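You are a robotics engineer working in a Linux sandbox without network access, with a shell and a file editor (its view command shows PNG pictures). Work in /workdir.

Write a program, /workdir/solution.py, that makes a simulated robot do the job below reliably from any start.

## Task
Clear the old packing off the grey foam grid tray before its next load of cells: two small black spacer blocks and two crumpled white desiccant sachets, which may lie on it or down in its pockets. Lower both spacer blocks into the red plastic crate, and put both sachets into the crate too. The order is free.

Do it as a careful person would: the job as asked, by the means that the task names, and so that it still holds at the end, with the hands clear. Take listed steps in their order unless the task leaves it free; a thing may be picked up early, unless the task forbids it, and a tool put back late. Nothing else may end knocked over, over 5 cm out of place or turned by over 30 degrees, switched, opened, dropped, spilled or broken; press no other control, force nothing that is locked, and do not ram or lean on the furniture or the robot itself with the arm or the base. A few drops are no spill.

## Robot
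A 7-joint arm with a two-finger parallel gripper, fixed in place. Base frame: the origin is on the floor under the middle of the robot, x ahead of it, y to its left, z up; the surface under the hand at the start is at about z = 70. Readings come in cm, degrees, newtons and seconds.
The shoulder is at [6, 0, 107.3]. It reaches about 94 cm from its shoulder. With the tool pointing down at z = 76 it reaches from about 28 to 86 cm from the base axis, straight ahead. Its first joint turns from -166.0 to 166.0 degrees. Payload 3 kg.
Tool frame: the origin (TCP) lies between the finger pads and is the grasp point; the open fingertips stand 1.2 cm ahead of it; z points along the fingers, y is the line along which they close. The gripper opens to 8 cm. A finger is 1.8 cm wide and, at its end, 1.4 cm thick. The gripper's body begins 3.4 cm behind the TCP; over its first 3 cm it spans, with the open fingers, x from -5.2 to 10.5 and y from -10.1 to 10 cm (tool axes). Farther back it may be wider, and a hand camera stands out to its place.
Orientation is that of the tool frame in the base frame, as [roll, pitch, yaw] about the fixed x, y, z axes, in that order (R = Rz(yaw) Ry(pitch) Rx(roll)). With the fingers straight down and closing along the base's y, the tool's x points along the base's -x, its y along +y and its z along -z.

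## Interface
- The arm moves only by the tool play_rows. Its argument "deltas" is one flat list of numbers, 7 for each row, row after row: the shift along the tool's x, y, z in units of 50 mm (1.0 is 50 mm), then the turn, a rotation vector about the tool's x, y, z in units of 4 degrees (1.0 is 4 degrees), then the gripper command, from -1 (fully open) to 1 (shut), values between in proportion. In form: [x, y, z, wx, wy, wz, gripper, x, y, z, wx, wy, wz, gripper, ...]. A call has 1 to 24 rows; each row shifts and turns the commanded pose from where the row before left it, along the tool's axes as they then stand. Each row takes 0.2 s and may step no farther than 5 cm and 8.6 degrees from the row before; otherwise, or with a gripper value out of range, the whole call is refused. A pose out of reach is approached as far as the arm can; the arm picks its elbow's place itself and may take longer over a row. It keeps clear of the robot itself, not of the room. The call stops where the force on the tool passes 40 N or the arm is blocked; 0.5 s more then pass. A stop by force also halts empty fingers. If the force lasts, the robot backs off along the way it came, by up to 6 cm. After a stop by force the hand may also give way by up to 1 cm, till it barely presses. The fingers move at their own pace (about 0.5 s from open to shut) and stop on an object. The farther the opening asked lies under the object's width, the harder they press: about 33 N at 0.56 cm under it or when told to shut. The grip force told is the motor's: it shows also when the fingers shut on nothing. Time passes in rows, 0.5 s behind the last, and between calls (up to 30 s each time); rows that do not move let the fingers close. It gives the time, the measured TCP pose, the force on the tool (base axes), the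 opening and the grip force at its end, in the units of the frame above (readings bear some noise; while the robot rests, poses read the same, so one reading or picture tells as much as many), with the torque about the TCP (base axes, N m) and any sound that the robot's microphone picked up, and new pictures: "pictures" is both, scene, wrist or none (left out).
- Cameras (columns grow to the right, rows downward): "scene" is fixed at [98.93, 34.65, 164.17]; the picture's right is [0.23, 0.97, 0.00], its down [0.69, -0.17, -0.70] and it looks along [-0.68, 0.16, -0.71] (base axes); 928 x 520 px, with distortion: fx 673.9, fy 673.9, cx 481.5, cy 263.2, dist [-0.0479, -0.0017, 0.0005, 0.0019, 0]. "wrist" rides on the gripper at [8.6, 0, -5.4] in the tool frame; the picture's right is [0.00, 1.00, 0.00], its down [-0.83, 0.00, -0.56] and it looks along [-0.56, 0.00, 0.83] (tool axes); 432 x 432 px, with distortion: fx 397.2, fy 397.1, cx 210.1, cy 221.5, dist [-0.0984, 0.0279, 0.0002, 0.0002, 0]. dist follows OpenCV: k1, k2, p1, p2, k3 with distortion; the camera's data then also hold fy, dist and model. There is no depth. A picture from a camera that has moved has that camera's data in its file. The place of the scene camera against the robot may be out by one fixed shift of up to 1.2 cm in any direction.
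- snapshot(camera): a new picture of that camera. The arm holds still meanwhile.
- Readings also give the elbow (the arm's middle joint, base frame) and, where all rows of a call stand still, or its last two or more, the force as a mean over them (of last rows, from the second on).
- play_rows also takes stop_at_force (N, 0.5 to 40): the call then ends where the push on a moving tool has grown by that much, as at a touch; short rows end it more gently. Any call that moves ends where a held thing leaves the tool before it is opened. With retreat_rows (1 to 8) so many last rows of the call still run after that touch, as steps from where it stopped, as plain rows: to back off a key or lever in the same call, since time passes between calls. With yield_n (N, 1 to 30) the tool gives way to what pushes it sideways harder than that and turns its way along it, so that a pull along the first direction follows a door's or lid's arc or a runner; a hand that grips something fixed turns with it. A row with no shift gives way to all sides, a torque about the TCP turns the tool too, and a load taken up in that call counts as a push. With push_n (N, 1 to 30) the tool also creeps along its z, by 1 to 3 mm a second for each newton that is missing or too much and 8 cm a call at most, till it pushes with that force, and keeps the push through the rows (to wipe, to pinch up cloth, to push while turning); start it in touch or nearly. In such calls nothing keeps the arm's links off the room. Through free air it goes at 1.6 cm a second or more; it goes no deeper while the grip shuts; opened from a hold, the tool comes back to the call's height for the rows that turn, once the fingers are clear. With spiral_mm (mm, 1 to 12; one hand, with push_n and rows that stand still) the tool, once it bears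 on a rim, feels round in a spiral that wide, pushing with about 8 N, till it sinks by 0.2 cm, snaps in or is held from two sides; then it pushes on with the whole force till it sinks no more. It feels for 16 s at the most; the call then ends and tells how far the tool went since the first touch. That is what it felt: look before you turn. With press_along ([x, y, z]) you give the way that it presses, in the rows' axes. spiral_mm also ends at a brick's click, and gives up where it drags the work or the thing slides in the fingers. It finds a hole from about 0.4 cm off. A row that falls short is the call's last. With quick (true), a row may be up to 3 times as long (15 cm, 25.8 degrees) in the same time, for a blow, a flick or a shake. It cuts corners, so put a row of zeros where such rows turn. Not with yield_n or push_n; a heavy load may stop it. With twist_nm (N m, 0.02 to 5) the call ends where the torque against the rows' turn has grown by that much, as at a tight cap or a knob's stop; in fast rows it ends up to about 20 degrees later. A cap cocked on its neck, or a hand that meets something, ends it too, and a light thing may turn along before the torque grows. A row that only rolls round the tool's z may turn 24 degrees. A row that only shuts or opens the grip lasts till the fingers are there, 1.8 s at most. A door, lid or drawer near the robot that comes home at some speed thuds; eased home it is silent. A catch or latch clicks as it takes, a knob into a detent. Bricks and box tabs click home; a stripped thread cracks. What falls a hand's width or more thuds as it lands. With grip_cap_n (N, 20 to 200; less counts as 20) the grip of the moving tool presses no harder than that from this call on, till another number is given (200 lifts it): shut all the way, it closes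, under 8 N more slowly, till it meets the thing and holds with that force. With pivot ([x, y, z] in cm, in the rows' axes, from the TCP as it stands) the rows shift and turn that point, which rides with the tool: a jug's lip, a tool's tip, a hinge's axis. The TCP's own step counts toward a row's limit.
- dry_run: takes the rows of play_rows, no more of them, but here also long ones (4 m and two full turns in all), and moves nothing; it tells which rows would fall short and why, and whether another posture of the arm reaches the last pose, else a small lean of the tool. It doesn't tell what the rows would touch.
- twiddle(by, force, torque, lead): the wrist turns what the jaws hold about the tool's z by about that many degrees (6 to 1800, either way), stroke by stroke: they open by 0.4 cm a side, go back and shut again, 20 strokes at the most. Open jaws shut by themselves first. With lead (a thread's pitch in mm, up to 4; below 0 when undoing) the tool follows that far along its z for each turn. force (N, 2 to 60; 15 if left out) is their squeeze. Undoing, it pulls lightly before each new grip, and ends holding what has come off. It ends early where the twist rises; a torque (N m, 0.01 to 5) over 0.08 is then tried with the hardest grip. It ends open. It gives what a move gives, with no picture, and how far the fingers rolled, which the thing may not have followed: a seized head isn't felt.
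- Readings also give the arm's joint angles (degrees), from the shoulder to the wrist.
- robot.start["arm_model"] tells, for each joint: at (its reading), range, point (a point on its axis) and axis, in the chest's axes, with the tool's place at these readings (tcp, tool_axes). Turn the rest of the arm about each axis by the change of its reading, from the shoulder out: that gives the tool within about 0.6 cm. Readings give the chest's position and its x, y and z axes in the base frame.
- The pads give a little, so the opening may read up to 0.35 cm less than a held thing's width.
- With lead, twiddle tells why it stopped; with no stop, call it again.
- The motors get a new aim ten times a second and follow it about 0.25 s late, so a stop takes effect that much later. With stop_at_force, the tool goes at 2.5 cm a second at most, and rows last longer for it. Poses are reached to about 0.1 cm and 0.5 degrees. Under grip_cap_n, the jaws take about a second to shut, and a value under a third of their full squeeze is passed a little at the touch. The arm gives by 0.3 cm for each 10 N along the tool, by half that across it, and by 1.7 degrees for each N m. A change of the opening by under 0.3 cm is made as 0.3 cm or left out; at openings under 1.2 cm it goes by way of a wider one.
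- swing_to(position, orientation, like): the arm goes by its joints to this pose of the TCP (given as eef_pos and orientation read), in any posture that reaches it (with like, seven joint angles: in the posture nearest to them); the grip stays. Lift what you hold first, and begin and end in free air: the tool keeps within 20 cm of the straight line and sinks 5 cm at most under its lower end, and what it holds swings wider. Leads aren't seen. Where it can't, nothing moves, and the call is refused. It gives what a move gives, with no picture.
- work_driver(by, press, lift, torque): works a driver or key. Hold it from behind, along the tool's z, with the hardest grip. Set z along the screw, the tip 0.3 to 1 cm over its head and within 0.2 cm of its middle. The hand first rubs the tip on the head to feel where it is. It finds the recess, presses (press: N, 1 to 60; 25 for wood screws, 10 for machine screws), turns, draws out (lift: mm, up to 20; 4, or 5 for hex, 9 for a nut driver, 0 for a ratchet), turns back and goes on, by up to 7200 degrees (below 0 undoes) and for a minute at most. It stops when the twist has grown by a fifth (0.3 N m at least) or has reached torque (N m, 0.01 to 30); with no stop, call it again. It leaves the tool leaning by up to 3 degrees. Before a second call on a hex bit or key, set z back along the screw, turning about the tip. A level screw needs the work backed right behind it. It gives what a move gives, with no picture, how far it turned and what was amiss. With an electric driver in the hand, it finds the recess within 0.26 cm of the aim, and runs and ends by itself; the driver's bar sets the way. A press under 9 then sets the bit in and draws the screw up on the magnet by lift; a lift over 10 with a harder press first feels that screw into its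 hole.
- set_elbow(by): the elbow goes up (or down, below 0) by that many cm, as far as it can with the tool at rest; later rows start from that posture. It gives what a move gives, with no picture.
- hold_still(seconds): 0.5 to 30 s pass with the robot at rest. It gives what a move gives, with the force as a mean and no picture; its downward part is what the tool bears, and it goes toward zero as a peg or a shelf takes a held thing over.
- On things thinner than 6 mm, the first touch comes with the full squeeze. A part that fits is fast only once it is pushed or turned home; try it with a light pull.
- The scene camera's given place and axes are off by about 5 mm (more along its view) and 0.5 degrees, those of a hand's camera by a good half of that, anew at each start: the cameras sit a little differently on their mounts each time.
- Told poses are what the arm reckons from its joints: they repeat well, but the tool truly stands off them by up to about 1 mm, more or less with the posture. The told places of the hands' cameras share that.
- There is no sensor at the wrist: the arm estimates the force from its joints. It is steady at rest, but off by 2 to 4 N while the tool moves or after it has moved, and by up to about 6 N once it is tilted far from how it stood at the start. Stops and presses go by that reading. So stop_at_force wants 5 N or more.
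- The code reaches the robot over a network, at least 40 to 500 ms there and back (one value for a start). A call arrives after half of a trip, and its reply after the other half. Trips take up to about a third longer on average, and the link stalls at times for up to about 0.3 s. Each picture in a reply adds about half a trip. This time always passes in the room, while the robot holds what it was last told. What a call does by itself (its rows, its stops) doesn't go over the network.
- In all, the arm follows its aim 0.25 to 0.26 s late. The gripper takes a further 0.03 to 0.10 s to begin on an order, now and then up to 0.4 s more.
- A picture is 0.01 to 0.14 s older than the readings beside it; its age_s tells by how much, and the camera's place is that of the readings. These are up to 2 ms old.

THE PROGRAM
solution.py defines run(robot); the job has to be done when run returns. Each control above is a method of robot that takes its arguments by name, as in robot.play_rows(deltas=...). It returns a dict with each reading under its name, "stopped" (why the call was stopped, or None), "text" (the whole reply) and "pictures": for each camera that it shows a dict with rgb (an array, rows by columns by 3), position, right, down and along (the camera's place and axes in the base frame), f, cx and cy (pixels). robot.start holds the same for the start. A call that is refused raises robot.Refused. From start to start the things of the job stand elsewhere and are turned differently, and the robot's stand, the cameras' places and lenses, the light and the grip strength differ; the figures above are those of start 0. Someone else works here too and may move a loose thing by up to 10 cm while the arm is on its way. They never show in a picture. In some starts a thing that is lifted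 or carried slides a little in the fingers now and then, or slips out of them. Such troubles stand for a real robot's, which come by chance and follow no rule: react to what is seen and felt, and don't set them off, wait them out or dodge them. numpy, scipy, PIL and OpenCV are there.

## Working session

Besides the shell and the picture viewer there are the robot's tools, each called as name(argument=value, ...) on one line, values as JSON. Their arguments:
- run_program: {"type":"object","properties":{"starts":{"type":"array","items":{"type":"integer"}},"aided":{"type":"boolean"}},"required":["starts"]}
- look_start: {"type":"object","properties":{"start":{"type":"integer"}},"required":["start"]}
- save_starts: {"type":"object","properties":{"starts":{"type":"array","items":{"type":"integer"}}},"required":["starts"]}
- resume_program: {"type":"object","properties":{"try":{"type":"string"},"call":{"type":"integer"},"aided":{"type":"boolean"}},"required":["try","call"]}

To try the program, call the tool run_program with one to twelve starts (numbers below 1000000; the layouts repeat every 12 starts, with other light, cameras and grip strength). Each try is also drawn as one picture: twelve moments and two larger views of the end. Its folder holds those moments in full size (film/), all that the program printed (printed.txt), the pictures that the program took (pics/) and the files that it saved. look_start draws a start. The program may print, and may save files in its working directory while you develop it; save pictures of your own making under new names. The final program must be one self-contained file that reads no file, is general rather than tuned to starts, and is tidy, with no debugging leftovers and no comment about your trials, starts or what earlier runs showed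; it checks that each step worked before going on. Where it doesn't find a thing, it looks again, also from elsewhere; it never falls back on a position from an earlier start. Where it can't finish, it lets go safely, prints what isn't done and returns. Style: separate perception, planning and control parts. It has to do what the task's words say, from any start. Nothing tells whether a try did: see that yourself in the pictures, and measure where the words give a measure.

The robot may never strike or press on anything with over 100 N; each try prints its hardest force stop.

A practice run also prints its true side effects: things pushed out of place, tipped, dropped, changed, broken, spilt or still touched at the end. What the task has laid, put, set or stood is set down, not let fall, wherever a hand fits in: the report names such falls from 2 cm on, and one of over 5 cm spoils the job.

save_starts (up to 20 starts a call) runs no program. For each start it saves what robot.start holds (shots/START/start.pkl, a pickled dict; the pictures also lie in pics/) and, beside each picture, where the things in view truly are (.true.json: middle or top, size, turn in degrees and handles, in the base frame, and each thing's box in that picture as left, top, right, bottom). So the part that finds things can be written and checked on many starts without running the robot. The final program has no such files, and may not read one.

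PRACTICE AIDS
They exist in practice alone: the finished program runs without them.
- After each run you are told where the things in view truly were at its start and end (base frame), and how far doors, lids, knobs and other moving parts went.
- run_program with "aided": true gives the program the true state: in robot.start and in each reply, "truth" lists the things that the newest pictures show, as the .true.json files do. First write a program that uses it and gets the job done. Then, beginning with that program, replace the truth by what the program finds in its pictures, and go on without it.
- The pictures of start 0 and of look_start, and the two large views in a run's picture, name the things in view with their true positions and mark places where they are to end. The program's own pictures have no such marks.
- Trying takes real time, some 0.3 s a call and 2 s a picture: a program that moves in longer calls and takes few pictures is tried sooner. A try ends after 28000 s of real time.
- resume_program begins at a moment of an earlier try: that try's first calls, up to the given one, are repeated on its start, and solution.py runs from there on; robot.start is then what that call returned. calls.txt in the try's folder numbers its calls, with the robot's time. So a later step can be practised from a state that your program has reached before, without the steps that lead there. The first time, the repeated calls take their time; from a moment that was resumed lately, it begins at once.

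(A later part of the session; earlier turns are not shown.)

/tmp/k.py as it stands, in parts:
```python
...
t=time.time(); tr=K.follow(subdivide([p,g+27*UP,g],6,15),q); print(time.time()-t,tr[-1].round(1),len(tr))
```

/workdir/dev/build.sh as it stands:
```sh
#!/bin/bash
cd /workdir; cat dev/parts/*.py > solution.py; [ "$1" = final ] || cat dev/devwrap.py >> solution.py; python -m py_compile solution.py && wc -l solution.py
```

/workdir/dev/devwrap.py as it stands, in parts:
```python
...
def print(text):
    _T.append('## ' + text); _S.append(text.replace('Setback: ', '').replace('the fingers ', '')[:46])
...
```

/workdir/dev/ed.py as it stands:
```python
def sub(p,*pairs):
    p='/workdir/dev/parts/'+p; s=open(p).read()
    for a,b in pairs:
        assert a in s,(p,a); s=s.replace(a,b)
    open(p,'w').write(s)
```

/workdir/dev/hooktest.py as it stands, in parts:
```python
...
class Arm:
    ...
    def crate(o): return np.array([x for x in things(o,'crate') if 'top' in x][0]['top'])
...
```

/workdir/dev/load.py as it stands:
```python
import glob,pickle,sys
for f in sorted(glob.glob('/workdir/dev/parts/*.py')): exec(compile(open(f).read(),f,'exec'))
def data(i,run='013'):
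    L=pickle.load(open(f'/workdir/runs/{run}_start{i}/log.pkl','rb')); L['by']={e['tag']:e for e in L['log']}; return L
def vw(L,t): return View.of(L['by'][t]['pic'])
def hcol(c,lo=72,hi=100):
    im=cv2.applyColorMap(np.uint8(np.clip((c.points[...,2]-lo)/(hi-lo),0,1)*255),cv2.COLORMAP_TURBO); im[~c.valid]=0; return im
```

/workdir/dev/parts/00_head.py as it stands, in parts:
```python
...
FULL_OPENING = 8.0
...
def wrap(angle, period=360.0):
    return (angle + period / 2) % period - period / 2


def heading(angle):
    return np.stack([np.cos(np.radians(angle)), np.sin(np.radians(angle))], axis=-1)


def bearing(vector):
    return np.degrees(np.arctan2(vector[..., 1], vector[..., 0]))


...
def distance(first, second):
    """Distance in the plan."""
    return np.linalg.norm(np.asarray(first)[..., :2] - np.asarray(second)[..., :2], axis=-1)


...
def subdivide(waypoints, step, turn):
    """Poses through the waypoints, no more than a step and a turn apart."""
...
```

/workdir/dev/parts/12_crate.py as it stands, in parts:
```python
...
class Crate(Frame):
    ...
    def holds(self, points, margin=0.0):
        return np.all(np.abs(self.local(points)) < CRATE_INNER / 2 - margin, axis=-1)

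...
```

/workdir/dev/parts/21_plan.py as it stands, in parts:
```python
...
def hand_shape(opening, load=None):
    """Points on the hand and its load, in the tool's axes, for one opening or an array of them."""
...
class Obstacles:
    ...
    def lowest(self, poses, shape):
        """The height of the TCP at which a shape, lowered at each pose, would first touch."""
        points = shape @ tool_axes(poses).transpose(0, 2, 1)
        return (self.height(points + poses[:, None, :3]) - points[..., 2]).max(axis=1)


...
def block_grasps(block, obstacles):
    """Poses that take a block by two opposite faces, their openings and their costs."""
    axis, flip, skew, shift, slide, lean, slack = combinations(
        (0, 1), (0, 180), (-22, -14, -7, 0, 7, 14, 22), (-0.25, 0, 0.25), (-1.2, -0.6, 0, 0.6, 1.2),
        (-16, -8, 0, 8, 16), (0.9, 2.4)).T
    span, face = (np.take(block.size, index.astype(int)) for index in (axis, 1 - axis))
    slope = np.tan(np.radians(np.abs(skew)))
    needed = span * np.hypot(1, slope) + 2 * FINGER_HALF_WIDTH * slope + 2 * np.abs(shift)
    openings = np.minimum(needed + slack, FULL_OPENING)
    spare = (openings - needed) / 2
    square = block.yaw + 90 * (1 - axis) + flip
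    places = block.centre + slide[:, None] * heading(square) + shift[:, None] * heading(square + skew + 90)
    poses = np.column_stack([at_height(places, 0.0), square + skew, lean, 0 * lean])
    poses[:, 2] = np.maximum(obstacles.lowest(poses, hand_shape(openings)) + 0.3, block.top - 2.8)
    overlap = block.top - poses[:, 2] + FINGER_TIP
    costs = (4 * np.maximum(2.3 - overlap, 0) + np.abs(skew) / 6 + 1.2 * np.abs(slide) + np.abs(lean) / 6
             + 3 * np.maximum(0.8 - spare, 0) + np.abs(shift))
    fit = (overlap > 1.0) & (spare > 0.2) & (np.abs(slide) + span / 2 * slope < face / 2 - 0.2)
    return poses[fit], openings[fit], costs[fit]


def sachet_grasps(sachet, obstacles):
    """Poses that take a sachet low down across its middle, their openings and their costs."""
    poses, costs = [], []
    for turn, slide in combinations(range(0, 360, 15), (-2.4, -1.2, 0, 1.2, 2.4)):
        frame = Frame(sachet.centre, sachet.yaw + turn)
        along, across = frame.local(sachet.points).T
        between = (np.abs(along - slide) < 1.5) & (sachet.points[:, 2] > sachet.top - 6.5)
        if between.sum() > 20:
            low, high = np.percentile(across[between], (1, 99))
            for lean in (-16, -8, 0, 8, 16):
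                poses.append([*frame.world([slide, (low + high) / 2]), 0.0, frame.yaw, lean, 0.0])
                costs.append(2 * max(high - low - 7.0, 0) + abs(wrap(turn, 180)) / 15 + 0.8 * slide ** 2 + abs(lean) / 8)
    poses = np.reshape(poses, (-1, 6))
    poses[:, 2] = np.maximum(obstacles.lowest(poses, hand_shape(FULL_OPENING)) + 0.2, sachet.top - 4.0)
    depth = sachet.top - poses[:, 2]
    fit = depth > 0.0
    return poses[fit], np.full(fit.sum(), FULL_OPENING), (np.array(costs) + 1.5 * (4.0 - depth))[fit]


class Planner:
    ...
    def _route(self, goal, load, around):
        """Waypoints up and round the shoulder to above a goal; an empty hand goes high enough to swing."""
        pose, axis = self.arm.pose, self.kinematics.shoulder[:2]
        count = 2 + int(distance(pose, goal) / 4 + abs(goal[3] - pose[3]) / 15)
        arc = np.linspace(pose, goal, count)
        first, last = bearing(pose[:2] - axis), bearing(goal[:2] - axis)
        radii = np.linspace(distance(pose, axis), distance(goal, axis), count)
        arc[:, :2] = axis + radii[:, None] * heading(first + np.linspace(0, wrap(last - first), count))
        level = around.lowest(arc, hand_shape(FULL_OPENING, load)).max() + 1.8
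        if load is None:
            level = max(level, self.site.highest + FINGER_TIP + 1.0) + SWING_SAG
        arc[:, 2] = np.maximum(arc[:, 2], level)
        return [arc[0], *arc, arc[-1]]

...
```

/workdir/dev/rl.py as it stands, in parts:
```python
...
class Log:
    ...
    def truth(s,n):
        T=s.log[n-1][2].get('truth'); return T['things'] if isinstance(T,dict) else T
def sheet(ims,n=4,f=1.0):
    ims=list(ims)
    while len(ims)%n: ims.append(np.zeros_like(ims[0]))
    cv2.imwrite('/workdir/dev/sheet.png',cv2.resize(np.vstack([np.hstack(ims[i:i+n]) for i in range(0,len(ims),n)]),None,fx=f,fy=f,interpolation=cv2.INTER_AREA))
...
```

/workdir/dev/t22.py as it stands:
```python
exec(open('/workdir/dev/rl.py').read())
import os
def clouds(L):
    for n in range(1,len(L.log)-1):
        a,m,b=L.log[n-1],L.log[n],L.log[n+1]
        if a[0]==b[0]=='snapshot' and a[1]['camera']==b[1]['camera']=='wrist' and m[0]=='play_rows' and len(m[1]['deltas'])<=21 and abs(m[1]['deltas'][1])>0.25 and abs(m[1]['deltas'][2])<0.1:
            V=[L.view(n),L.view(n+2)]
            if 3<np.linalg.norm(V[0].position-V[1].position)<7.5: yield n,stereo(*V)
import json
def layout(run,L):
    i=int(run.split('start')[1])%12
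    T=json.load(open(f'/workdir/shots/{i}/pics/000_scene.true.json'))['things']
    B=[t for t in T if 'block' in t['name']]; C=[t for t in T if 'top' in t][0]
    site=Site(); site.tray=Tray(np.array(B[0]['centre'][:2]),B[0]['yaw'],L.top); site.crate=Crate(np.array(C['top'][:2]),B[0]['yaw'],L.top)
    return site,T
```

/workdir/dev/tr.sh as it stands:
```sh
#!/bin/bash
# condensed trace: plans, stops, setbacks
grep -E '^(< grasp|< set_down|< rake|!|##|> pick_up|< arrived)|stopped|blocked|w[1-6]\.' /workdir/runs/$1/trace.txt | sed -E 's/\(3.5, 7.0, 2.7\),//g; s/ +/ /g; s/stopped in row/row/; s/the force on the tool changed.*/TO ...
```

```bash
cd /workdir; grep -E '^(< take_in|!|> pick_up)' runs/024_start10/trace.txt | sed -E 's/\(3.5, 7.0, 2.7\),//g; s/ +/ /g; s/,Sachet\([^)]*\)//g; s/= None \[/[/' | cut -c1-150 | sed -n '5,14p'; grep -E '^(< take_in|!|> pick_up|< grasp|< rake|> search)' runs/024_start10/trace.txt | sed -E 's/\(3.5, 7.0, 2.7\),//g; s/ +/ /g; s/,Sachet\([^)]*\)//g; s/= None \[/[/' | cut -c1-130 | tail -22 | grep -v None; python - <<'E'
exec(open('/workdir/dev/t22.py').read())
L=Log('024_start10'); site,T=layout('024_start10',L)
ims=[]
for n,c in clouds(L):
    if 48<n<66:
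        print(n,[(t['centre'],t['yaw']) for t in L.truth(n) if 'block' in t['name']])
        ims+=[v.rgb[...,::-1].copy() for v in c.views]+[hcol(c,73,82)]
sheet(ims,3,1)
E
```

```text
> pick_up(Block([59. 6.5],45,74.3,0.71))
< take_in [Block([59. 6.3],44,74.3,0.75),Block([29.6 35.9],45,74.3,0.76)] clutter 0
! pick_up: a block was moved
> pick_up(Block([59. 6.3],44,74.3,0.75))
< take_in [Block([56.2 7.6],46,74.3,0.78),Block([64.8 0.2],135,(2.7, 7.0, 3.5),74.3,0.56),Block([29.6 35.9],45,74.3,0.76)] clutter 0
! pick_up: no room to grasp a block
> pick_up(Block([64.8 0.2],135,(2.7, 7.0, 3.5),74.3,0.56))
< take_in [Block([56.2 7.6],46,74.3,0.78),Block([29.6 35.9],45,74.3,0.76)] clutter 0
! pick_up: a block is not where it was seen
> pick_up(Block([29.6 35.9],45,74.3,0.76))
! pick_up: no room to grasp a block
> pick_up(Block([56.2 7.6],46,74.3,0.78))
< take_in [Block([56.1 7.6],44,74.3,0.79),Block([42.9 43. ],46,(2.7, 7.0, 3.5),74.3,0.71)] clutter 0
< rake = [Plan([ 53.7 10. 78.4 135. -18. 0. ],0.0,z 104.2),[ 1.9 -1.9 0. 0. 0. 0. ]] 
< rake = True 
> pick_up(Block([56.1 7.6],44,74.3,0.79))
< take_in [Block([57.9 6. ],46,74.3,0.76),Block([42.9 43. ],46,(2.7, 7.0, 3.5),74.3,0.71)] clutter 0
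< grasp = Plan([57.9 6. 76.8 45.8 0. 0. ],8.0,z 104.2) 
< take_in [Block([58.6 59.7],44,81.2,0.63),Block([42.9 43. ],46,(2.7, 7.0, 3.5),74.3,0.71)] clutter 0
> pick_up(Block([42.9 43. ],46,(2.7, 7.0, 3.5),74.3,0.71))
< take_in [Block([42.8 43. ],46,(2.7, 7.0, 3.5),74.3,0.69),Block([58.6 59.7],44,81.2,0.63)] clutter 0
< rake = False 
! pick_up: no room to grasp a block
> pick_up(Block([42.8 43. ],46,(2.7, 7.0, 3.5),74.3,0.69))
< take_in [Block([42.9 42.9],46,(2.7, 7.0, 3.5),74.3,0.67),Block([58.6 59.7],44,81.2,0.63)] clutter 0
< rake = False 
! pick_up: no room to grasp a block
51 [([29.6, 36.0, 75.7], 45.0), ([56.3, 7.6, 75.7], 46.0)]
57 [([29.6, 36.0, 75.7], 45.0), ([56.3, 7.6, 75.7], 46.0)]
63 [([29.6, 36.0, 75.7], 45.0), ([56.3, 7.6, 75.7], 46.0)]
```

View /workdir/dev/sheet.png

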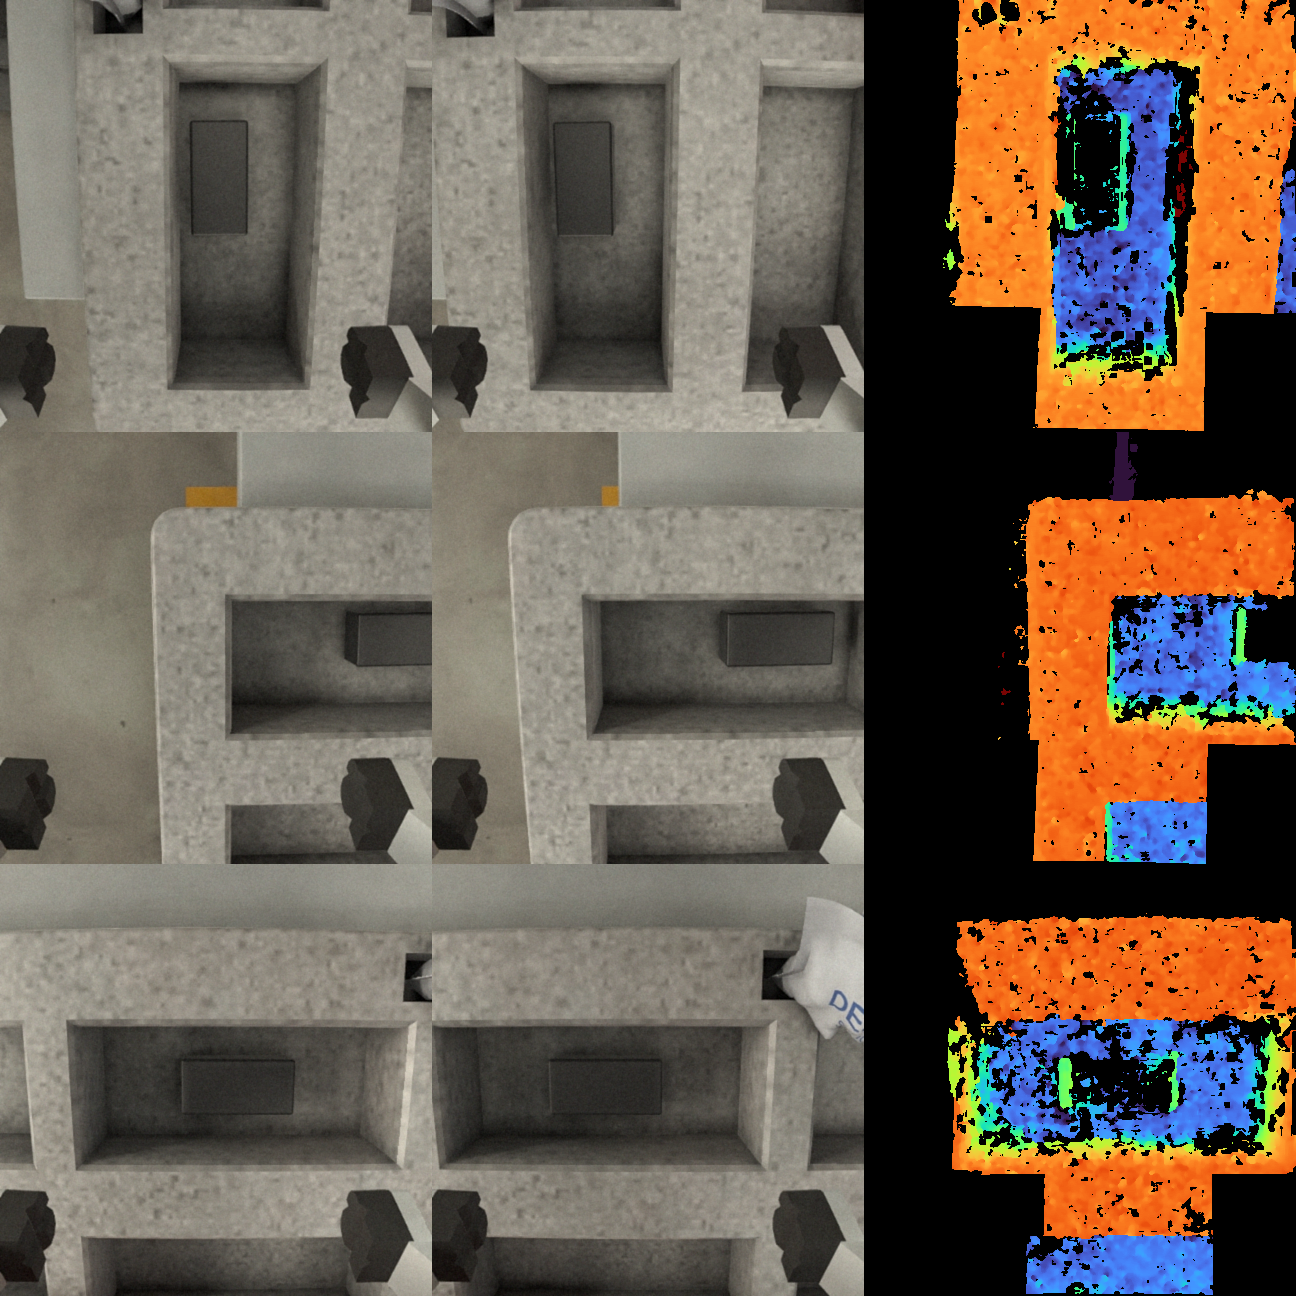

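```bash
cd /workdir; python - <<'E'
exec(open('dev/ed.py').read())
sub('21_plan.py',
('''        """Waypoints up and round the shoulder to above a goal; an empty hand goes high enough to swing."""
        pose, axis = self.arm.pose, self.kinematics.shoulder[:2]
        count = 2 + int(distance(pose, goal) / 4 + abs(goal[3] - pose[3]) / 15)
        arc = np.linspace(pose, goal, count)
        first, last = bearing(pose[:2] - axis), bearing(goal[:2] - axis)
        radii = np.linspace(distance(pose, axis), distance(goal, axis), count)
        arc[:, :2] = axis + radii[:, None] * heading(first + np.linspace(0, wrap(last - first), count))
        level = around.lowest(arc, hand_shape(FULL_OPENING, load)).max() + 1.8
''','''        """Waypoints up and round the shoulder to above a goal. A load is turned only once it is over the crate."""
        pose, axis = self.arm.pose, self.kinematics.shoulder[:2]
        count = 2 + int(distance(pose, goal) / 3.5)
        arc, first = np.linspace(pose, goal, count), bearing(pose[:2] - axis)
        swept = np.linspace(0, wrap(bearing(goal[:2] - axis) - first), count)
        arc[:, :2] = axis + np.linspace(distance(pose, axis), distance(goal, axis), count)[:, None] * heading(first + swept)
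        if load is not None:
            turning = np.r_[False, self.site.crate.holds(arc[1:-1], 4.0), True]
            arc[:, 3:] = pose[3:] + np.outer(np.cumsum(turning) / turning.sum(), goal[3:] - pose[3:] - [swept[-1], 0, 0])
            arc[:, 3] += swept
        level = around.lowest(subdivide(arc, 4.0, 15.0), hand_shape(FULL_OPENING, load)).max() + 1.8
'''),
('''    poses[:, 2] = np.maximum(obstacles.lowest(poses, hand_shape(openings)) + 0.3, block.top - 2.8)
''','''    lowest = np.maximum(*(obstacles.lowest(poses, hand_shape(width)) for width in (openings, span)))
    poses[:, 2] = np.maximum(lowest + 0.3, block.top - 2.8)
'''),
('''    poses[:, 2] = np.maximum(obstacles.lowest(poses, hand_shape(FULL_OPENING)) + 0.2, sachet.top - 4.0)
''','''    lowest = np.maximum(*(obstacles.lowest(poses, hand_shape(width)) for width in (FULL_OPENING, 4.0)))
    poses[:, 2] = np.maximum(lowest + 0.2, sachet.top - 4.0)
'''))
E
sed -e 's/site.crate=Crate(np.array(C\[.top.\]\[:2\])/site.crate=Crate(np.array(C["top"][:2])+float(sys.argv[3])*heading(yaw)/' dev/t10.py > dev/t10b.py; python dev/t10b.py "(0,1,2,3)" "(0,3,7,9,4,2)" 4.5;  python dev/t10b.py "(0,1,2,3)" "(0,1,11)" 0
```

```text
0 NONE NONE s z81.9 az-90>[-4.5 -6.9]z86.8 t270 l-18| s z83.3 az90>[-3.9  0. ]z89.7 t90 l-24| 1.0
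3 b z76.9 az0>[-6.  -6.9]z83.9 t180 l-6| b z76.9 az-180>[-6.  -6.9]z86.7 t-0 l-6| s z81.9 az-90>[-4.5  5.7]z86.8 t270 l-18| s z83.3 az90>[-5.2 -2.3]z89.6 t90 l-12| 0.9
7 NONE NONE s z81.9 az-90>[-5.2 -6.8]z86.2 t270 l-12| s z83.3 az90>[-5.2  6.9]z87.6 t90 l-12| 1.0
9 NONE NONE s z81.9 az-90>[-5.2 -6.8]z86.2 t270 l-12| s z83.3 az90>[-3.9  6.9]z88.3 t90 l-24| 1.0
4 b z76.9 az0>[-6.8  6.8]z83.8 t180 l0| b z76.9 az-180>[-6.8 -6.8]z83.8 t-0 l0| s z81.9 az-90>[ 0.6 -6.9]z86.2 t90 l12| s z83.3 az90>[0.2 5.7]z88.0 t90 l-18| 1.0
2 b z76.9 az0>[-6.8  6.8]z83.8 t180 l0| b z76.9 az-180>[-6.8 -6.8]z83.8 t-0 l0| s z81.9 az-90>[ 0.6 -6.9]z86.0 t90 l12| s z83.3 az90>[1.6 6.8]z88.0 t-90 l18| 1.0
0 b z76.9 az0>[-6.8 -6.8]z83.8 t180 l0| b z76.9 az-180>[-5.3  3.4]z84.1 t-0 l-9| s z81.9 az-90>[-6.5 -4.6]z88.0 t270 l0| s z83.3 az90>[ 2.  -6.9]z90.1 t-90 l24| 0.9
1 b z76.9 az0>[ 6.8 -6.8]z83.8 t0 l0| b z76.9 az-180>[-6.8  6.8]z83.8 t0 l0| s z81.9 az-90>[ -1.8 -11.6]z85.3 t-0 l0| s z83.3 az90>[ 1.8 11.8]z86.7 t0 l0| 1.0
11 b z76.9 az0>[ 6.8 -6.9]z83.8 t0 l0| b z76.9 az-180>[-6.8  6.9]z83.8 t0 l0| s z81.9 az-90>[ -1.8 -11.6]z85.3 t-0 l0| s z83.3 az90>[ 1.8 11.5]z86.5 t0 l0| 1.0
```

```bash
cd /workdir; dev/build.sh
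```

```text
1523 solution.py
```

run_program(starts=[44,45,46,47,48,49,50,51,52,53,54,55])

```text
start 44: the program ran to its end; ended at 490 s after 250 calls; force stops 2, the hardest at 40 N; side effects: none; picture: runs/025_start44/film.png
truly, at the start (base frame, cm): spacer block middle [22.5, 36.7, 75.7], turned 45.0 degrees; reject crate top [50.9, 50.9, 81.3], turned 135.0 degrees; spacer block middle [52.0, 7.2, 75.7], turned 45.0 degrees; desiccant sachet middle [36.2, 13.8, 82.2], turned 45.0 degrees; desiccant sachet middle [7.9, 41.8, 82.9], turned 45.0 degrees
truly, at the end (base frame, cm): spacer block middle [51.0, 41.2, 82.6], turned 45.0 degrees; reject crate top [50.8, 51.1, 81.3], turned 135.0 degrees; spacer block middle [41.6, 57.8, 82.6], turned 135.0 degrees; desiccant sachet middle [61.2, 51.6, 85.6], turned -39.0 degrees; desiccant sachet middle [58.1, 41.8, 86.3], turned -134.0 degrees; reject crate middle [50.8, 51.1, 88.6], turned 135.0 degrees; foam grid tray middle [53.3, 67.6, 75.0], turned 45.0 degrees
3x a block slipped out of the fingers; 1x a block was moved; 1x no room to grasp a block; 1x Done: both spacer blocks and both sachets are

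start 45: the program ran to its end; ended at 398 s after 201 calls; force stops 0; side effects: none; picture: runs/025_start45/film.png
truly, at the start (base frame, cm): spacer block middle [24.2, 55.5, 75.7], turned 45.0 degrees; reject crate top [52.6, 69.8, 81.3], turned 135.0 degrees; spacer block middle [53.6, 26.0, 75.7], turned 45.0 degrees; desiccant sachet middle [37.8, 32.7, 82.2], turned 45.0 degrees; desiccant sachet middle [9.5, 60.7, 82.9], turned 45.0 degrees
truly, at the end (base frame, cm): spacer block middle [52.2, 59.8, 82.6], turned 45.0 degrees; reject crate top [52.3, 70.0, 81.3], turned 135.0 degrees; spacer block middle [42.9, 69.2, 82.6], turned -135.0 degrees; desiccant sachet middle [46.9, 65.1, 85.6], turned 139.0 degrees; desiccant sachet middle [59.1, 66.3, 86.3], turned -23.0 degrees; reject crate middle [52.3, 70.0, 88.6], turned 135.0 degrees
1x a block was moved; 1x a block slipped out of the fingers; 1x Done: both spacer blocks and both sachets are

start 46: the program ran to its end; ended at 297 s after 140 calls; force stops 0; side effects: none; picture: runs/025_start46/film.png
truly, at the start (base frame, cm): spacer block middle [29.6, 36.0, 75.7], turned 45.0 degrees; reject crate top [58.0, 50.2, 81.3], turned 135.0 degrees; spacer block middle [59.1, 6.5, 75.7], turned 45.0 degrees; desiccant sachet middle [43.3, 13.1, 82.2], turned 45.0 degrees; desiccant sachet middle [14.9, 41.1, 82.9], turned 45.0 degrees
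truly, at the end (base frame, cm): spacer block middle [57.8, 40.0, 82.6], turned 45.0 degrees; reject crate top [57.9, 50.3, 81.3], turned 135.0 degrees; spacer block middle [51.1, 60.1, 82.6], turned 134.0 degrees; desiccant sachet middle [66.6, 50.5, 85.6], turned -43.0 degrees; desiccant sachet middle [49.1, 50.0, 86.3], turned 149.0 degrees; reject crate middle [57.9, 50.3, 88.6], turned 135.0 degrees; foam grid tray middle [60.4, 66.9, 75.0], turned 45.0 degrees
1x Done: both spacer blocks and both sachets are

start 47: the program ran to its end; ended at 270 s after 137 calls; force stops 0; side effects: none; picture: runs/025_start47/film.png
truly, at the start (base frame, cm): spacer block middle [40.6, 10.0, 75.7], turned 0.0 degrees; reject crate top [70.7, 0.0, 81.3], turned 90.0 degrees; spacer block middle [40.6, -31.7, 75.7], turned 0.0 degrees; desiccant sachet middle [34.1, -15.8, 82.2], turned 0.0 degrees; desiccant sachet middle [33.8, 24.0, 82.9], turned 0.0 degrees
truly, at the end (base frame, cm): spacer block middle [63.9, 6.7, 82.6], turned 0.0 degrees; reject crate top [70.7, 0.1, 81.3], turned 90.0 degrees; spacer block middle [77.6, -7.0, 82.6], turned 1.0 degrees; desiccant sachet middle [63.3, -7.1, 85.6], turned 84.0 degrees; desiccant sachet middle [72.3, 11.1, 86.3], turned 6.0 degrees; reject crate middle [70.7, 0.1, 88.6], turned 90.0 degrees
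1x Done: both spacer blocks and both sachets are

start 48: the program ran to its end; ended at 231 s after 137 calls; force stops 1, the hardest at 40 N; side effects: sachet was dropped, not set down; desiccant sachet was let fall 18 cm into its place; picture: runs/025_start48/film.png
truly, at the start (base frame, cm): spacer block middle [19.0, 60.7, 75.7], turned 45.0 degrees; reject crate top [47.4, 75.0, 81.3], turned 135.0 degrees; spacer block middle [48.5, 31.2, 75.7], turned 45.0 degrees; desiccant sachet middle [32.7, 37.9, 82.2], turned 45.0 degrees; desiccant sachet middle [4.3, 65.9, 82.9], turned 45.0 degrees
truly, at the end (base frame, cm): spacer block middle [50.4, 69.3, 82.6], turned 38.0 degrees; reject crate top [47.4, 75.0, 81.3], turned 135.0 degrees; spacer block middle [44.1, 68.8, 82.6], turned 42.0 degrees; desiccant sachet middle [47.1, 65.1, 87.5], turned 128.0 degrees; desiccant sachet middle [43.8, 75.4, 84.8], turned 32.0 degrees; reject crate middle [47.4, 75.0, 88.6], turned 135.0 degrees; foam grid tray middle [49.8, 91.6, 75.0], turned 45.0 degrees
1x a block slipped out of the fingers; 1x a sachet was held up above the crate's floor; 1x a sachet slipped out of the fingers; 1x Done: both spacer blocks and both sachets are

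start 49: the program ran to its end; ended at 357 s after 169 calls; force stops 0; side effects: none; picture: runs/025_start49/film.png
truly, at the start (base frame, cm): spacer block middle [26.8, 33.8, 75.7], turned 45.0 degrees; reject crate top [55.2, 48.1, 81.3], turned 135.0 degrees; spacer block middle [56.3, 4.3, 75.7], turned 45.0 degrees; desiccant sachet middle [40.4, 11.0, 82.2], turned 45.0 degrees; desiccant sachet middle [12.1, 39.0, 82.9], turned 45.0 degrees
truly, at the end (base frame, cm): spacer block middle [55.3, 38.1, 82.6], turned 45.0 degrees; reject crate top [55.1, 48.1, 81.3], turned 135.0 degrees; spacer block middle [55.5, 57.7, 82.6], turned 46.0 degrees; desiccant sachet middle [64.7, 41.1, 85.6], turned 47.0 degrees; desiccant sachet middle [46.0, 54.4, 86.3], turned 56.0 degrees; reject crate middle [55.1, 48.1, 88.6], turned 135.0 degrees; foam grid tray middle [57.6, 64.7, 75.0], turned 45.0 degrees
1x a block slipped out of the fingers; 1x a block was moved; 1x Done: both spacer blocks and both sachets are

start 50: the program ran to its end; ended at 294 s after 168 calls; force stops 0; side effects: none; picture: runs/025_start50/film.png
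truly, at the start (base frame, cm): spacer block middle [27.3, 45.4, 75.7], turned 45.0 degrees; reject crate top [55.6, 59.6, 81.3], turned 135.0 degrees; spacer block middle [56.7, 15.9, 75.7], turned 45.0 degrees; desiccant sachet middle [40.9, 22.5, 82.2], turned 45.0 degrees; desiccant sachet middle [12.6, 50.5, 82.9], turned 45.0 degrees
truly, at the end (base frame, cm): spacer block middle [45.9, 59.1, 82.6], turned 45.0 degrees; reject crate top [55.6, 59.6, 81.3], turned 135.0 degrees; spacer block middle [62.9, 49.6, 82.6], turned -45.0 degrees; desiccant sachet middle [64.2, 51.1, 88.3], turned 47.0 degrees; desiccant sachet middle [45.6, 67.2, 86.3], turned 56.0 degrees; reject crate middle [55.6, 59.6, 88.6], turned 135.0 degrees; foam grid tray middle [58.1, 76.2, 75.0], turned 45.0 degrees
1x a block slipped out of the fingers; 1x a sachet was moved; 1x Done: both spacer blocks and both sachets are

start 51: the program ran to its end; ended at 254 s after 138 calls; force stops 0; side effects: none; picture: runs/025_start51/film.png
truly, at the start (base frame, cm): spacer block middle [21.3, 56.6, 75.7], turned 45.0 degrees; reject crate top [49.6, 70.9, 81.3], turned 135.0 degrees; spacer block middle [50.7, 27.1, 75.7], turned 45.0 degrees; desiccant sachet middle [34.9, 33.8, 82.2], turned 45.0 degrees; desiccant sachet middle [6.6, 61.8, 82.9], turned 45.0 degrees
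truly, at the end (base frame, cm): spacer block middle [49.5, 61.3, 82.6], turned 45.0 degrees; reject crate top [49.6, 70.9, 81.3], turned 135.0 degrees; spacer block middle [40.6, 70.3, 82.6], turned 45.0 degrees; desiccant sachet middle [54.9, 66.6, 85.6], turned 133.0 degrees; desiccant sachet middle [50.4, 75.7, 85.0], turned 148.0 degrees; reject crate middle [49.6, 70.9, 88.6], turned 135.0 degrees; foam grid tray middle [52.1, 87.5, 75.0], turned 45.0 degrees
1x Done: both spacer blocks and both sachets are

start 52: the program ran to its end; ended at 314 s after 164 calls; force stops 0; side effects: none; picture: runs/025_start52/film.png
truly, at the start (base frame, cm): spacer block middle [22.5, 50.1, 75.7], turned 45.0 degrees; reject crate top [50.9, 64.3, 81.3], turned 135.0 degrees; spacer block middle [52.0, 20.6, 75.7], turned 45.0 degrees; desiccant sachet middle [36.2, 27.3, 82.2], turned 45.0 degrees; desiccant sachet middle [7.9, 55.3, 82.9], turned 45.0 degrees
truly, at the end (base frame, cm): spacer block middle [58.0, 54.7, 82.6], turned -46.0 degrees; reject crate top [50.8, 64.5, 81.3], turned 135.0 degrees; spacer block middle [44.5, 68.2, 82.6], turned 135.0 degrees; desiccant sachet middle [59.3, 62.7, 85.6], turned 123.0 degrees; desiccant sachet middle [48.2, 57.2, 86.3], turned 147.0 degrees; reject crate middle [50.8, 64.5, 88.6], turned 135.0 degrees
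1x a block was moved; 1x Done: both spacer blocks and both sachets are

start 53: the program ran to its end; ended at 301 s after 138 calls; force stops 0; side effects: none; picture: runs/025_start53/film.png
truly, at the start (base frame, cm): spacer block middle [20.6, 41.8, 75.7], turned 45.0 degrees; reject crate top [49.0, 56.1, 81.3], turned 135.0 degrees; spacer block middle [50.1, 12.3, 75.7], turned 45.0 degrees; desiccant sachet middle [34.3, 19.0, 82.2], turned 45.0 degrees; desiccant sachet middle [6.0, 47.0, 82.9], turned 45.0 degrees; reject crate middle [49.0, 56.1, 88.6], turned 135.0 degrees
truly, at the end (base frame, cm): spacer block middle [49.0, 46.4, 82.6], turned 45.0 degrees; reject crate top [48.9, 56.2, 81.3], turned 135.0 degrees; spacer block middle [39.4, 63.1, 82.6], turned 135.0 degrees; desiccant sachet middle [48.7, 65.1, 85.6], turned 134.0 degrees; desiccant sachet middle [58.0, 56.3, 86.3], turned -27.0 degrees; reject crate middle [48.9, 56.2, 88.6], turned 135.0 degrees; foam grid tray middle [51.4, 72.7, 75.0], turned 45.0 degrees
1x Done: both spacer blocks and both sachets are

start 54: the program ran to its end; ended at 239 s after 137 calls; force stops 0; side effects: none; picture: runs/025_start54/film.png
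truly, at the start (base frame, cm): spacer block middle [20.6, 34.8, 75.7], turned 45.0 degrees; reject crate top [49.0, 49.0, 81.3], turned 135.0 degrees; spacer block middle [50.1, 5.3, 75.7], turned 45.0 degrees; desiccant sachet middle [34.3, 11.9, 82.2], turned 45.0 degrees; desiccant sachet middle [6.0, 39.9, 82.9], turned 45.0 degrees
truly, at the end (base frame, cm): spacer block middle [39.1, 48.5, 82.6], turned 44.0 degrees; reject crate top [48.9, 49.1, 81.3], turned 135.0 degrees; spacer block middle [59.0, 48.8, 82.6], turned 44.0 degrees; desiccant sachet middle [48.5, 38.7, 85.6], turned 131.0 degrees; desiccant sachet middle [41.4, 58.1, 86.3], turned 60.0 degrees; reject crate middle [48.9, 49.1, 88.6], turned 135.0 degrees
1x Done: both spacer blocks and both sachets are

start 55: the program ran to its end; ended at 250 s after 138 calls; force stops 0; side effects: none; picture: runs/025_start55/film.png
truly, at the start (base frame, cm): spacer block middle [36.7, 43.7, 75.7], turned 45.0 degrees; reject crate top [65.1, 58.0, 81.3], turned 135.0 degrees; spacer block middle [66.2, 14.3, 75.7], turned 45.0 degrees; desiccant sachet middle [50.3, 20.9, 82.2], turned 45.0 degrees; desiccant sachet middle [22.0, 48.9, 82.9], turned 45.0 degrees
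truly, at the end (base frame, cm): spacer block middle [64.8, 48.2, 82.6], turned 45.0 degrees; reject crate top [65.0, 58.0, 81.3], turned 135.0 degrees; spacer block middle [55.0, 57.8, 82.6], turned -135.0 degrees; desiccant sachet middle [59.3, 52.7, 85.6], turned 133.0 degrees; desiccant sachet middle [61.7, 64.9, 86.3], turned -28.0 degrees; reject crate middle [65.0, 58.0, 88.6], turned 135.0 degrees; foam grid tray middle [67.5, 74.6, 75.0], turned 45.0 degrees
1x Done: both spacer blocks and both sachets are
```

```bash
cd /workdir; grep -n -B22 -A14 'held up' runs/025_start48/trace.txt | sed -E 's/\(3.5, 7.0, 2.7\),//g; s/ +/ /g; s/^[0-9]+[-:]//; s/stopped in/ /' | cut -c1-190; echo; dev/tr.sh 025_start48 | head -30
```

```text
> pick_up(Sachet([ 4.9 65.5],127,top 85.9))
 110 t189.8 n1 [49.78, 63.66, 114.11] [-136. -29.] w7.99 F[1.3, -0.1, 0.7] 
 111 t193.5 n0 [5.49, 67.69, 105.29] [135. -24.] w7.99 F[-1.3, -0.5, 1.2] 
 112 t194.5 n2 [5.67, 67.73, 101.1] [135. -24.] w7.99 F[-0.8, -1.7, 1.4] 
 114 t195.6 n2 [2.77, 64.81, 101.08] [135. -24.] w7.99 F[-2.3, -0.2, 1.0] 
< take_in = None [Sachet([ 4.8 65.7],126,top 86.9),Block([50.4 69.4],39,81.2,0.61),Sachet([48.1 66.1],54,top 90.9),Block([44.2 68.5],44,81.2,0.62)] clutter 0
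< grasp = Plan([ 4.8 65.6 82.9 126.5 0. 0. ],8.0,z 104.2) 
 116 t198.5 n1 [2.74, 64.83, 104.08] [135. -24.] w7.99 F[-1.1, -0.1, -0.5] 
 117 t200.0 n0 [4.82, 65.67, 104.17] [127. 0.] w7.99 F[-0.6, 1.9, 0.1] 
 118 t202.2 n8 [4.75, 65.64, 89.05] [127. -0.] w7.99 F[-0.8, 3.6, -0.1] 
< print_match = 0.74 
 120 t205.1 n11 {'stop_at_force': 12} [4.79, 65.61, 83.67] [127. 0.] w7.99 F[0.1, 1.2, 2.4] 
 121 t206.5 n4 {'stop_at_force': 12} [4.74, 65.61, 82.94] [126. 0.] w7.99 F[0.5, 1.9, 2.5] 
 122 t210.3 n12 [4.71, 65.62, 82.92] [126. 0.] w4.42 F[0.8, -0.3, 1.6] 
> set_down()
< set_down = Plan([ 39.5 76.6 87.6 224.7 -18. 0. ],8.0,z 104.1) 
 123 t212.7 n6 [4.69, 65.63, 104.08] [126. -0.] w3.88 F[-1.0, 1.4, -1.3] 
 124 t215.6 n24 [28.86, 75.24, 104.03] [108. 0.] w3.88 F[0.5, -0.8, 0.8] 
 125 t217.2 n5 [28.93, 73.58, 103.61] [133. -5.] w3.88 F[-1.2, 0.1, -0.2] 
> crate_has_moved()
< crate_has_moved = False 
 127 t218.9 n13 [31.5, 74.67, 101.91] [156. -7.] w3.84 F[2.6, 1.9, 3.0]   row 5: the force on the tool passed its limit at 40 N (the 
! set_down: a sachet was held up above the crate's floor
## Setback: a sachet was held up above the crate's floor
 128 t219.9 n2 [31.46, 74.65, 104.42] [156. -7.] w3.84 F[0.0, -1.5, -2.0] 
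> set_down()
< set_down = Plan([ 46.9 74.3 88.4 224.7 -24. 0. ],8.0,z 104.4) 
 129 t220.8 n1 [31.47, 74.66, 104.47] [156. -7.] w3.84 F[0.4, -1.5, -1.7] 
 130 t223.5 n15 [41.87, 74.69, 104.42] [-163. -18.] w0.0 F[1.7, 0.2, 2.9]   row 10: the held thing left the tool; the commanded pose is
 131 t224.7 n3 [41.87, 74.69, 104.43] [-163. -18.] w0.0 F[1.7, 0.2, 2.9] 
 132 t226.3 n3 [41.87, 74.69, 104.43] [-163. -18.] w7.99 F[1.7, 0.2, 2.9] 
> arrived_in_crate(sachet,[41.9 74.7])
 133 t227.2 n1 [41.87, 74.69, 104.43] [-163. -18.] w7.99 F[1.7, 0.3, 2.9] 
 134 t229.1 n0 [39.24, 76.29, 113.98] [-148. -29.] w7.99 F[1.1, 3.3, 0.4] 
 136 t231.0 n2 [42.18, 71.66, 114.06] [-148. -29.] w7.99 F[0.5, -1.0, 0.1] 
< take_in = None [Block([50.5 69.6],39,81.2,0.55),Sachet([45.3 71.6],111,top 90.9),Block([44.2 68.5],44,81.2,0.62)] clutter 0
< arrived_in_crate = True 
! set_down: a sachet slipped out of the fingers

> pick_up(Block([19. 60.7],45,74.3,0.77))
< grasp = Plan([ 19.2 60.8 76.8 225. 0. 0. ],8.0,z 104.2) 
 50 t81.4 n4 [19.11, 60.78, 76.82] [-135. -0.] w6.97 
< set_down = Plan([ 47.5 65.3 83.7 224.7 0. 0. ],8.0,z 101.3) 
 52 t86.5 n13 [47.56, 65.31, 101.27] [-136. -0.] w0.0 row 13: LEFT
< arrived_in_crate = True 
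! set_down: a block slipped out of the fingers
## Setback: a block slipped out of the fingers
> pick_up(Block([48.5 31.1],45,74.3,0.76))
< grasp = Plan([ 48.5 31.2 76.8 225. 0. 0. ],8.0,z 104.2) 
 72 t119.3 n4 [48.5, 31.2, 76.7] [-135. 0.] w6.97 
< set_down = Plan([ 44.3 68.5 83.6 224.7 0. 0. ],8.0,z 101.2) 
< arrived_in_crate = True 
> pick_up(Sachet([34.1 36. ],-143,top 84.9))
< grasp = Plan([ 33.1 37.6 81.4 129.3 0. 0. ],8.0,z 104.2) 
 97 t164.7 n12 [33.25, 37.55, 81.66] [129. 0.] w4.79 
< set_down = Plan([ 47.5 65.3 87.6 224.7 0. 0. ],8.0,z 102.6) 
 99 t171.7 n23 [47.45, 65.36, 102.66] [-135. -0.] w4.76 
 102 t177.6 n17 {6} [47.56, 65.31, 87.78] [-135. -0.] w4.76 row 14: TOUCH
< arrived_in_crate = True 
> pick_up(Sachet([ 4.9 65.5],127,top 85.9))
< grasp = Plan([ 4.8 65.6 82.9 126.5 0. 0. ],8.0,z 104.2) 
 122 t210.3 n12 [4.71, 65.62, 82.92] [126. 0.] w4.42 
< set_down = Plan([ 39.5 76.6 87.6 224.7 -18. 0. ],8.0,z 104.1) 
 123 t212.7 n6 [4.69, 65.63, 104.08] [126. -0.] w3.88 
 127 t218.9 n13 [31.5, 74.67, 101.91] [156. -7.] w3.84 row 5: the force on the tool passed its limit at 40 N (the 
! set_down: a sachet was held up above the crate's floor
## Setback: a sachet was held up above the crate's floor
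< set_down = Plan([ 46.9 74.3 88.4 224.7 -24. 0. ],8.0,z 104.4) 
 130 t223.5 n15 [41.87, 74.69, 104.42] [-163. -18.] w0.0 row 10: LEFT
```

```bash
cd /workdir; dev/tr.sh 025_start44 | head -60
```

```text
> pick_up(Block([52.2 7.2],45,74.3,0.78))
< grasp = Plan([52.1 7. 76.8 45. 0. 0. ],8.0,z 104.2) 
 50 t90.3 n4 [52.04, 6.99, 76.79] [46. 0.] w6.94 
< set_down = Plan([51.2 60.4 83.7 45. 0. 0. ],8.0,z 101.3) 
 51 t92.9 n7 [51.92, 7.14, 100.76] [45. 0.] w0.0 row 7: LEFT
! set_down: a block slipped out of the fingers
## Setback: a block slipped out of the fingers
> pick_up(Block([52.7 6.1],46,74.3,0.74))
< grasp = Plan([52.5 6. 76.8 45.8 0. 0. ],8.0,z 104.2) 
 71 t127.8 n4 [52.49, 6.03, 76.81] [46. -0.] w6.94 
< set_down = Plan([51.2 60.4 83.7 45. 0. 0. ],8.0,z 101.3) 
 72 t129.7 n7 [52.44, 6.1, 88.48] [46. -0.] w0.0 row 4: LEFT
! set_down: a block slipped out of the fingers
## Setback: a block slipped out of the fingers
> pick_up(Block([52.8 6.2],43,74.3,0.71))
< grasp = Plan([52.8 6.3 76.8 42.3 0. 0. ],8.0,z 104.2) 
! pick_up: a block was moved
## Setback: a block was moved
> pick_up(Block([52.8 6.3],42,74.3,0.75))
< grasp = None 
< rake = [None,None] 
< rake = False 
! pick_up: no room to grasp a block
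## Setback: no room to grasp a block
> pick_up(Block([22.7 36.7],45,74.3,0.82))
< grasp = Plan([ 22.6 36.7 76.9 225. 0. 0. ],8.0,z 104.2) 
 108 t196.7 n4 [22.64, 36.6, 76.9] [-135. 0.] w6.94 
< set_down = Plan([ 51.2 41. 83.8 225. 0. 0. ],8.0,z 101.4) 
 109 t199.0 n7 [22.62, 36.6, 92.92] [-135. 0.] w0.0 row 5: LEFT
! set_down: a block slipped out of the fingers
## Setback: a block slipped out of the fingers
> pick_up(Block([22.4 36.7],44,74.3,0.71))
< grasp = Plan([ 22.4 36.8 76.8 224.2 0. 0. ],8.0,z 104.2) 
 129 t233.9 n4 [22.41, 36.73, 76.82] [-136. 0.] w6.94 
< set_down = Plan([ 51.2 41. 83.7 225. 0. 0. ],8.0,z 101.3) 
 134 t246.8 n11 {6} [51.2, 41.04, 83.74] [-135. 0.] w6.94 row 11: TOUCH
< arrived_in_crate = True 
> pick_up(Sachet([36.4 13.2],174,top 85.4))
< grasp = Plan([ 36.7 13.4 81.8 130. 0. 0. ],8.0,z 104.2) 
 154 t283.9 n12 [36.71, 13.41, 81.92] [130. 0.] w4.45 
< set_down = Plan([ 41.5 57.8 83.5 135. 0. 0. ],8.0,z 101.1) 
< set_down = Plan([60.9 50.7 85.2 45. 0. 0. ],8.0,z 102.8) 
 156 t292.5 n24 [60.83, 50.87, 102.84] [46. -0.] w4.43 
 160 t300.4 n17 {6} [60.91, 50.82, 85.34] [45. 0.] w4.43 row 15: TOUCH
< arrived_in_crate = True 
> pick_up(Sachet([ 9.5 41.3],125,top 86.1))
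< grasp = Plan([ 8.1 41.9 83.5 130.7 0. 0. ],8.0,z 104.2) 
 180 t341.6 n12 [8.04, 41.98, 83.62] [131. -0.] w3.66 
< set_down = Plan([ 41.5 57.8 83.5 135. 0. 0. ],8.0,z 101.1) 
< set_down = Plan([ 57.9 41.4 87. -45. 0. 0. ],8.0,z 104.6) 
 186 t359.1 n17 {6} [57.85, 41.48, 87.23] [-45. 0.] w3.66 row 13: TOUCH
< arrived_in_crate = True 
> pick_up(Block([49.1 11.4],42,74.3,0.86))
< grasp = None 
< rake = [Plan([ 47.4 13.2 78.3 135. -3. 0. ],0.0,z 104.2),[ 2.8 -2.8 0. 0. 0. 0. ]] 
 205 t397.9 n18 {5} [47.31, 13.26, 78.38] [135. -3.] w0.0 row 9: TOUCH
 207 t401.2 n9 {18} [48.24, 12.37, 78.35] [135. -3.] w0.0 row 5: the force on the tool passed its limit at 40 N (the 
< rake = True 
> pick_up(Block([49. 11.4],42,74.3,0.77))
< grasp = None 
```

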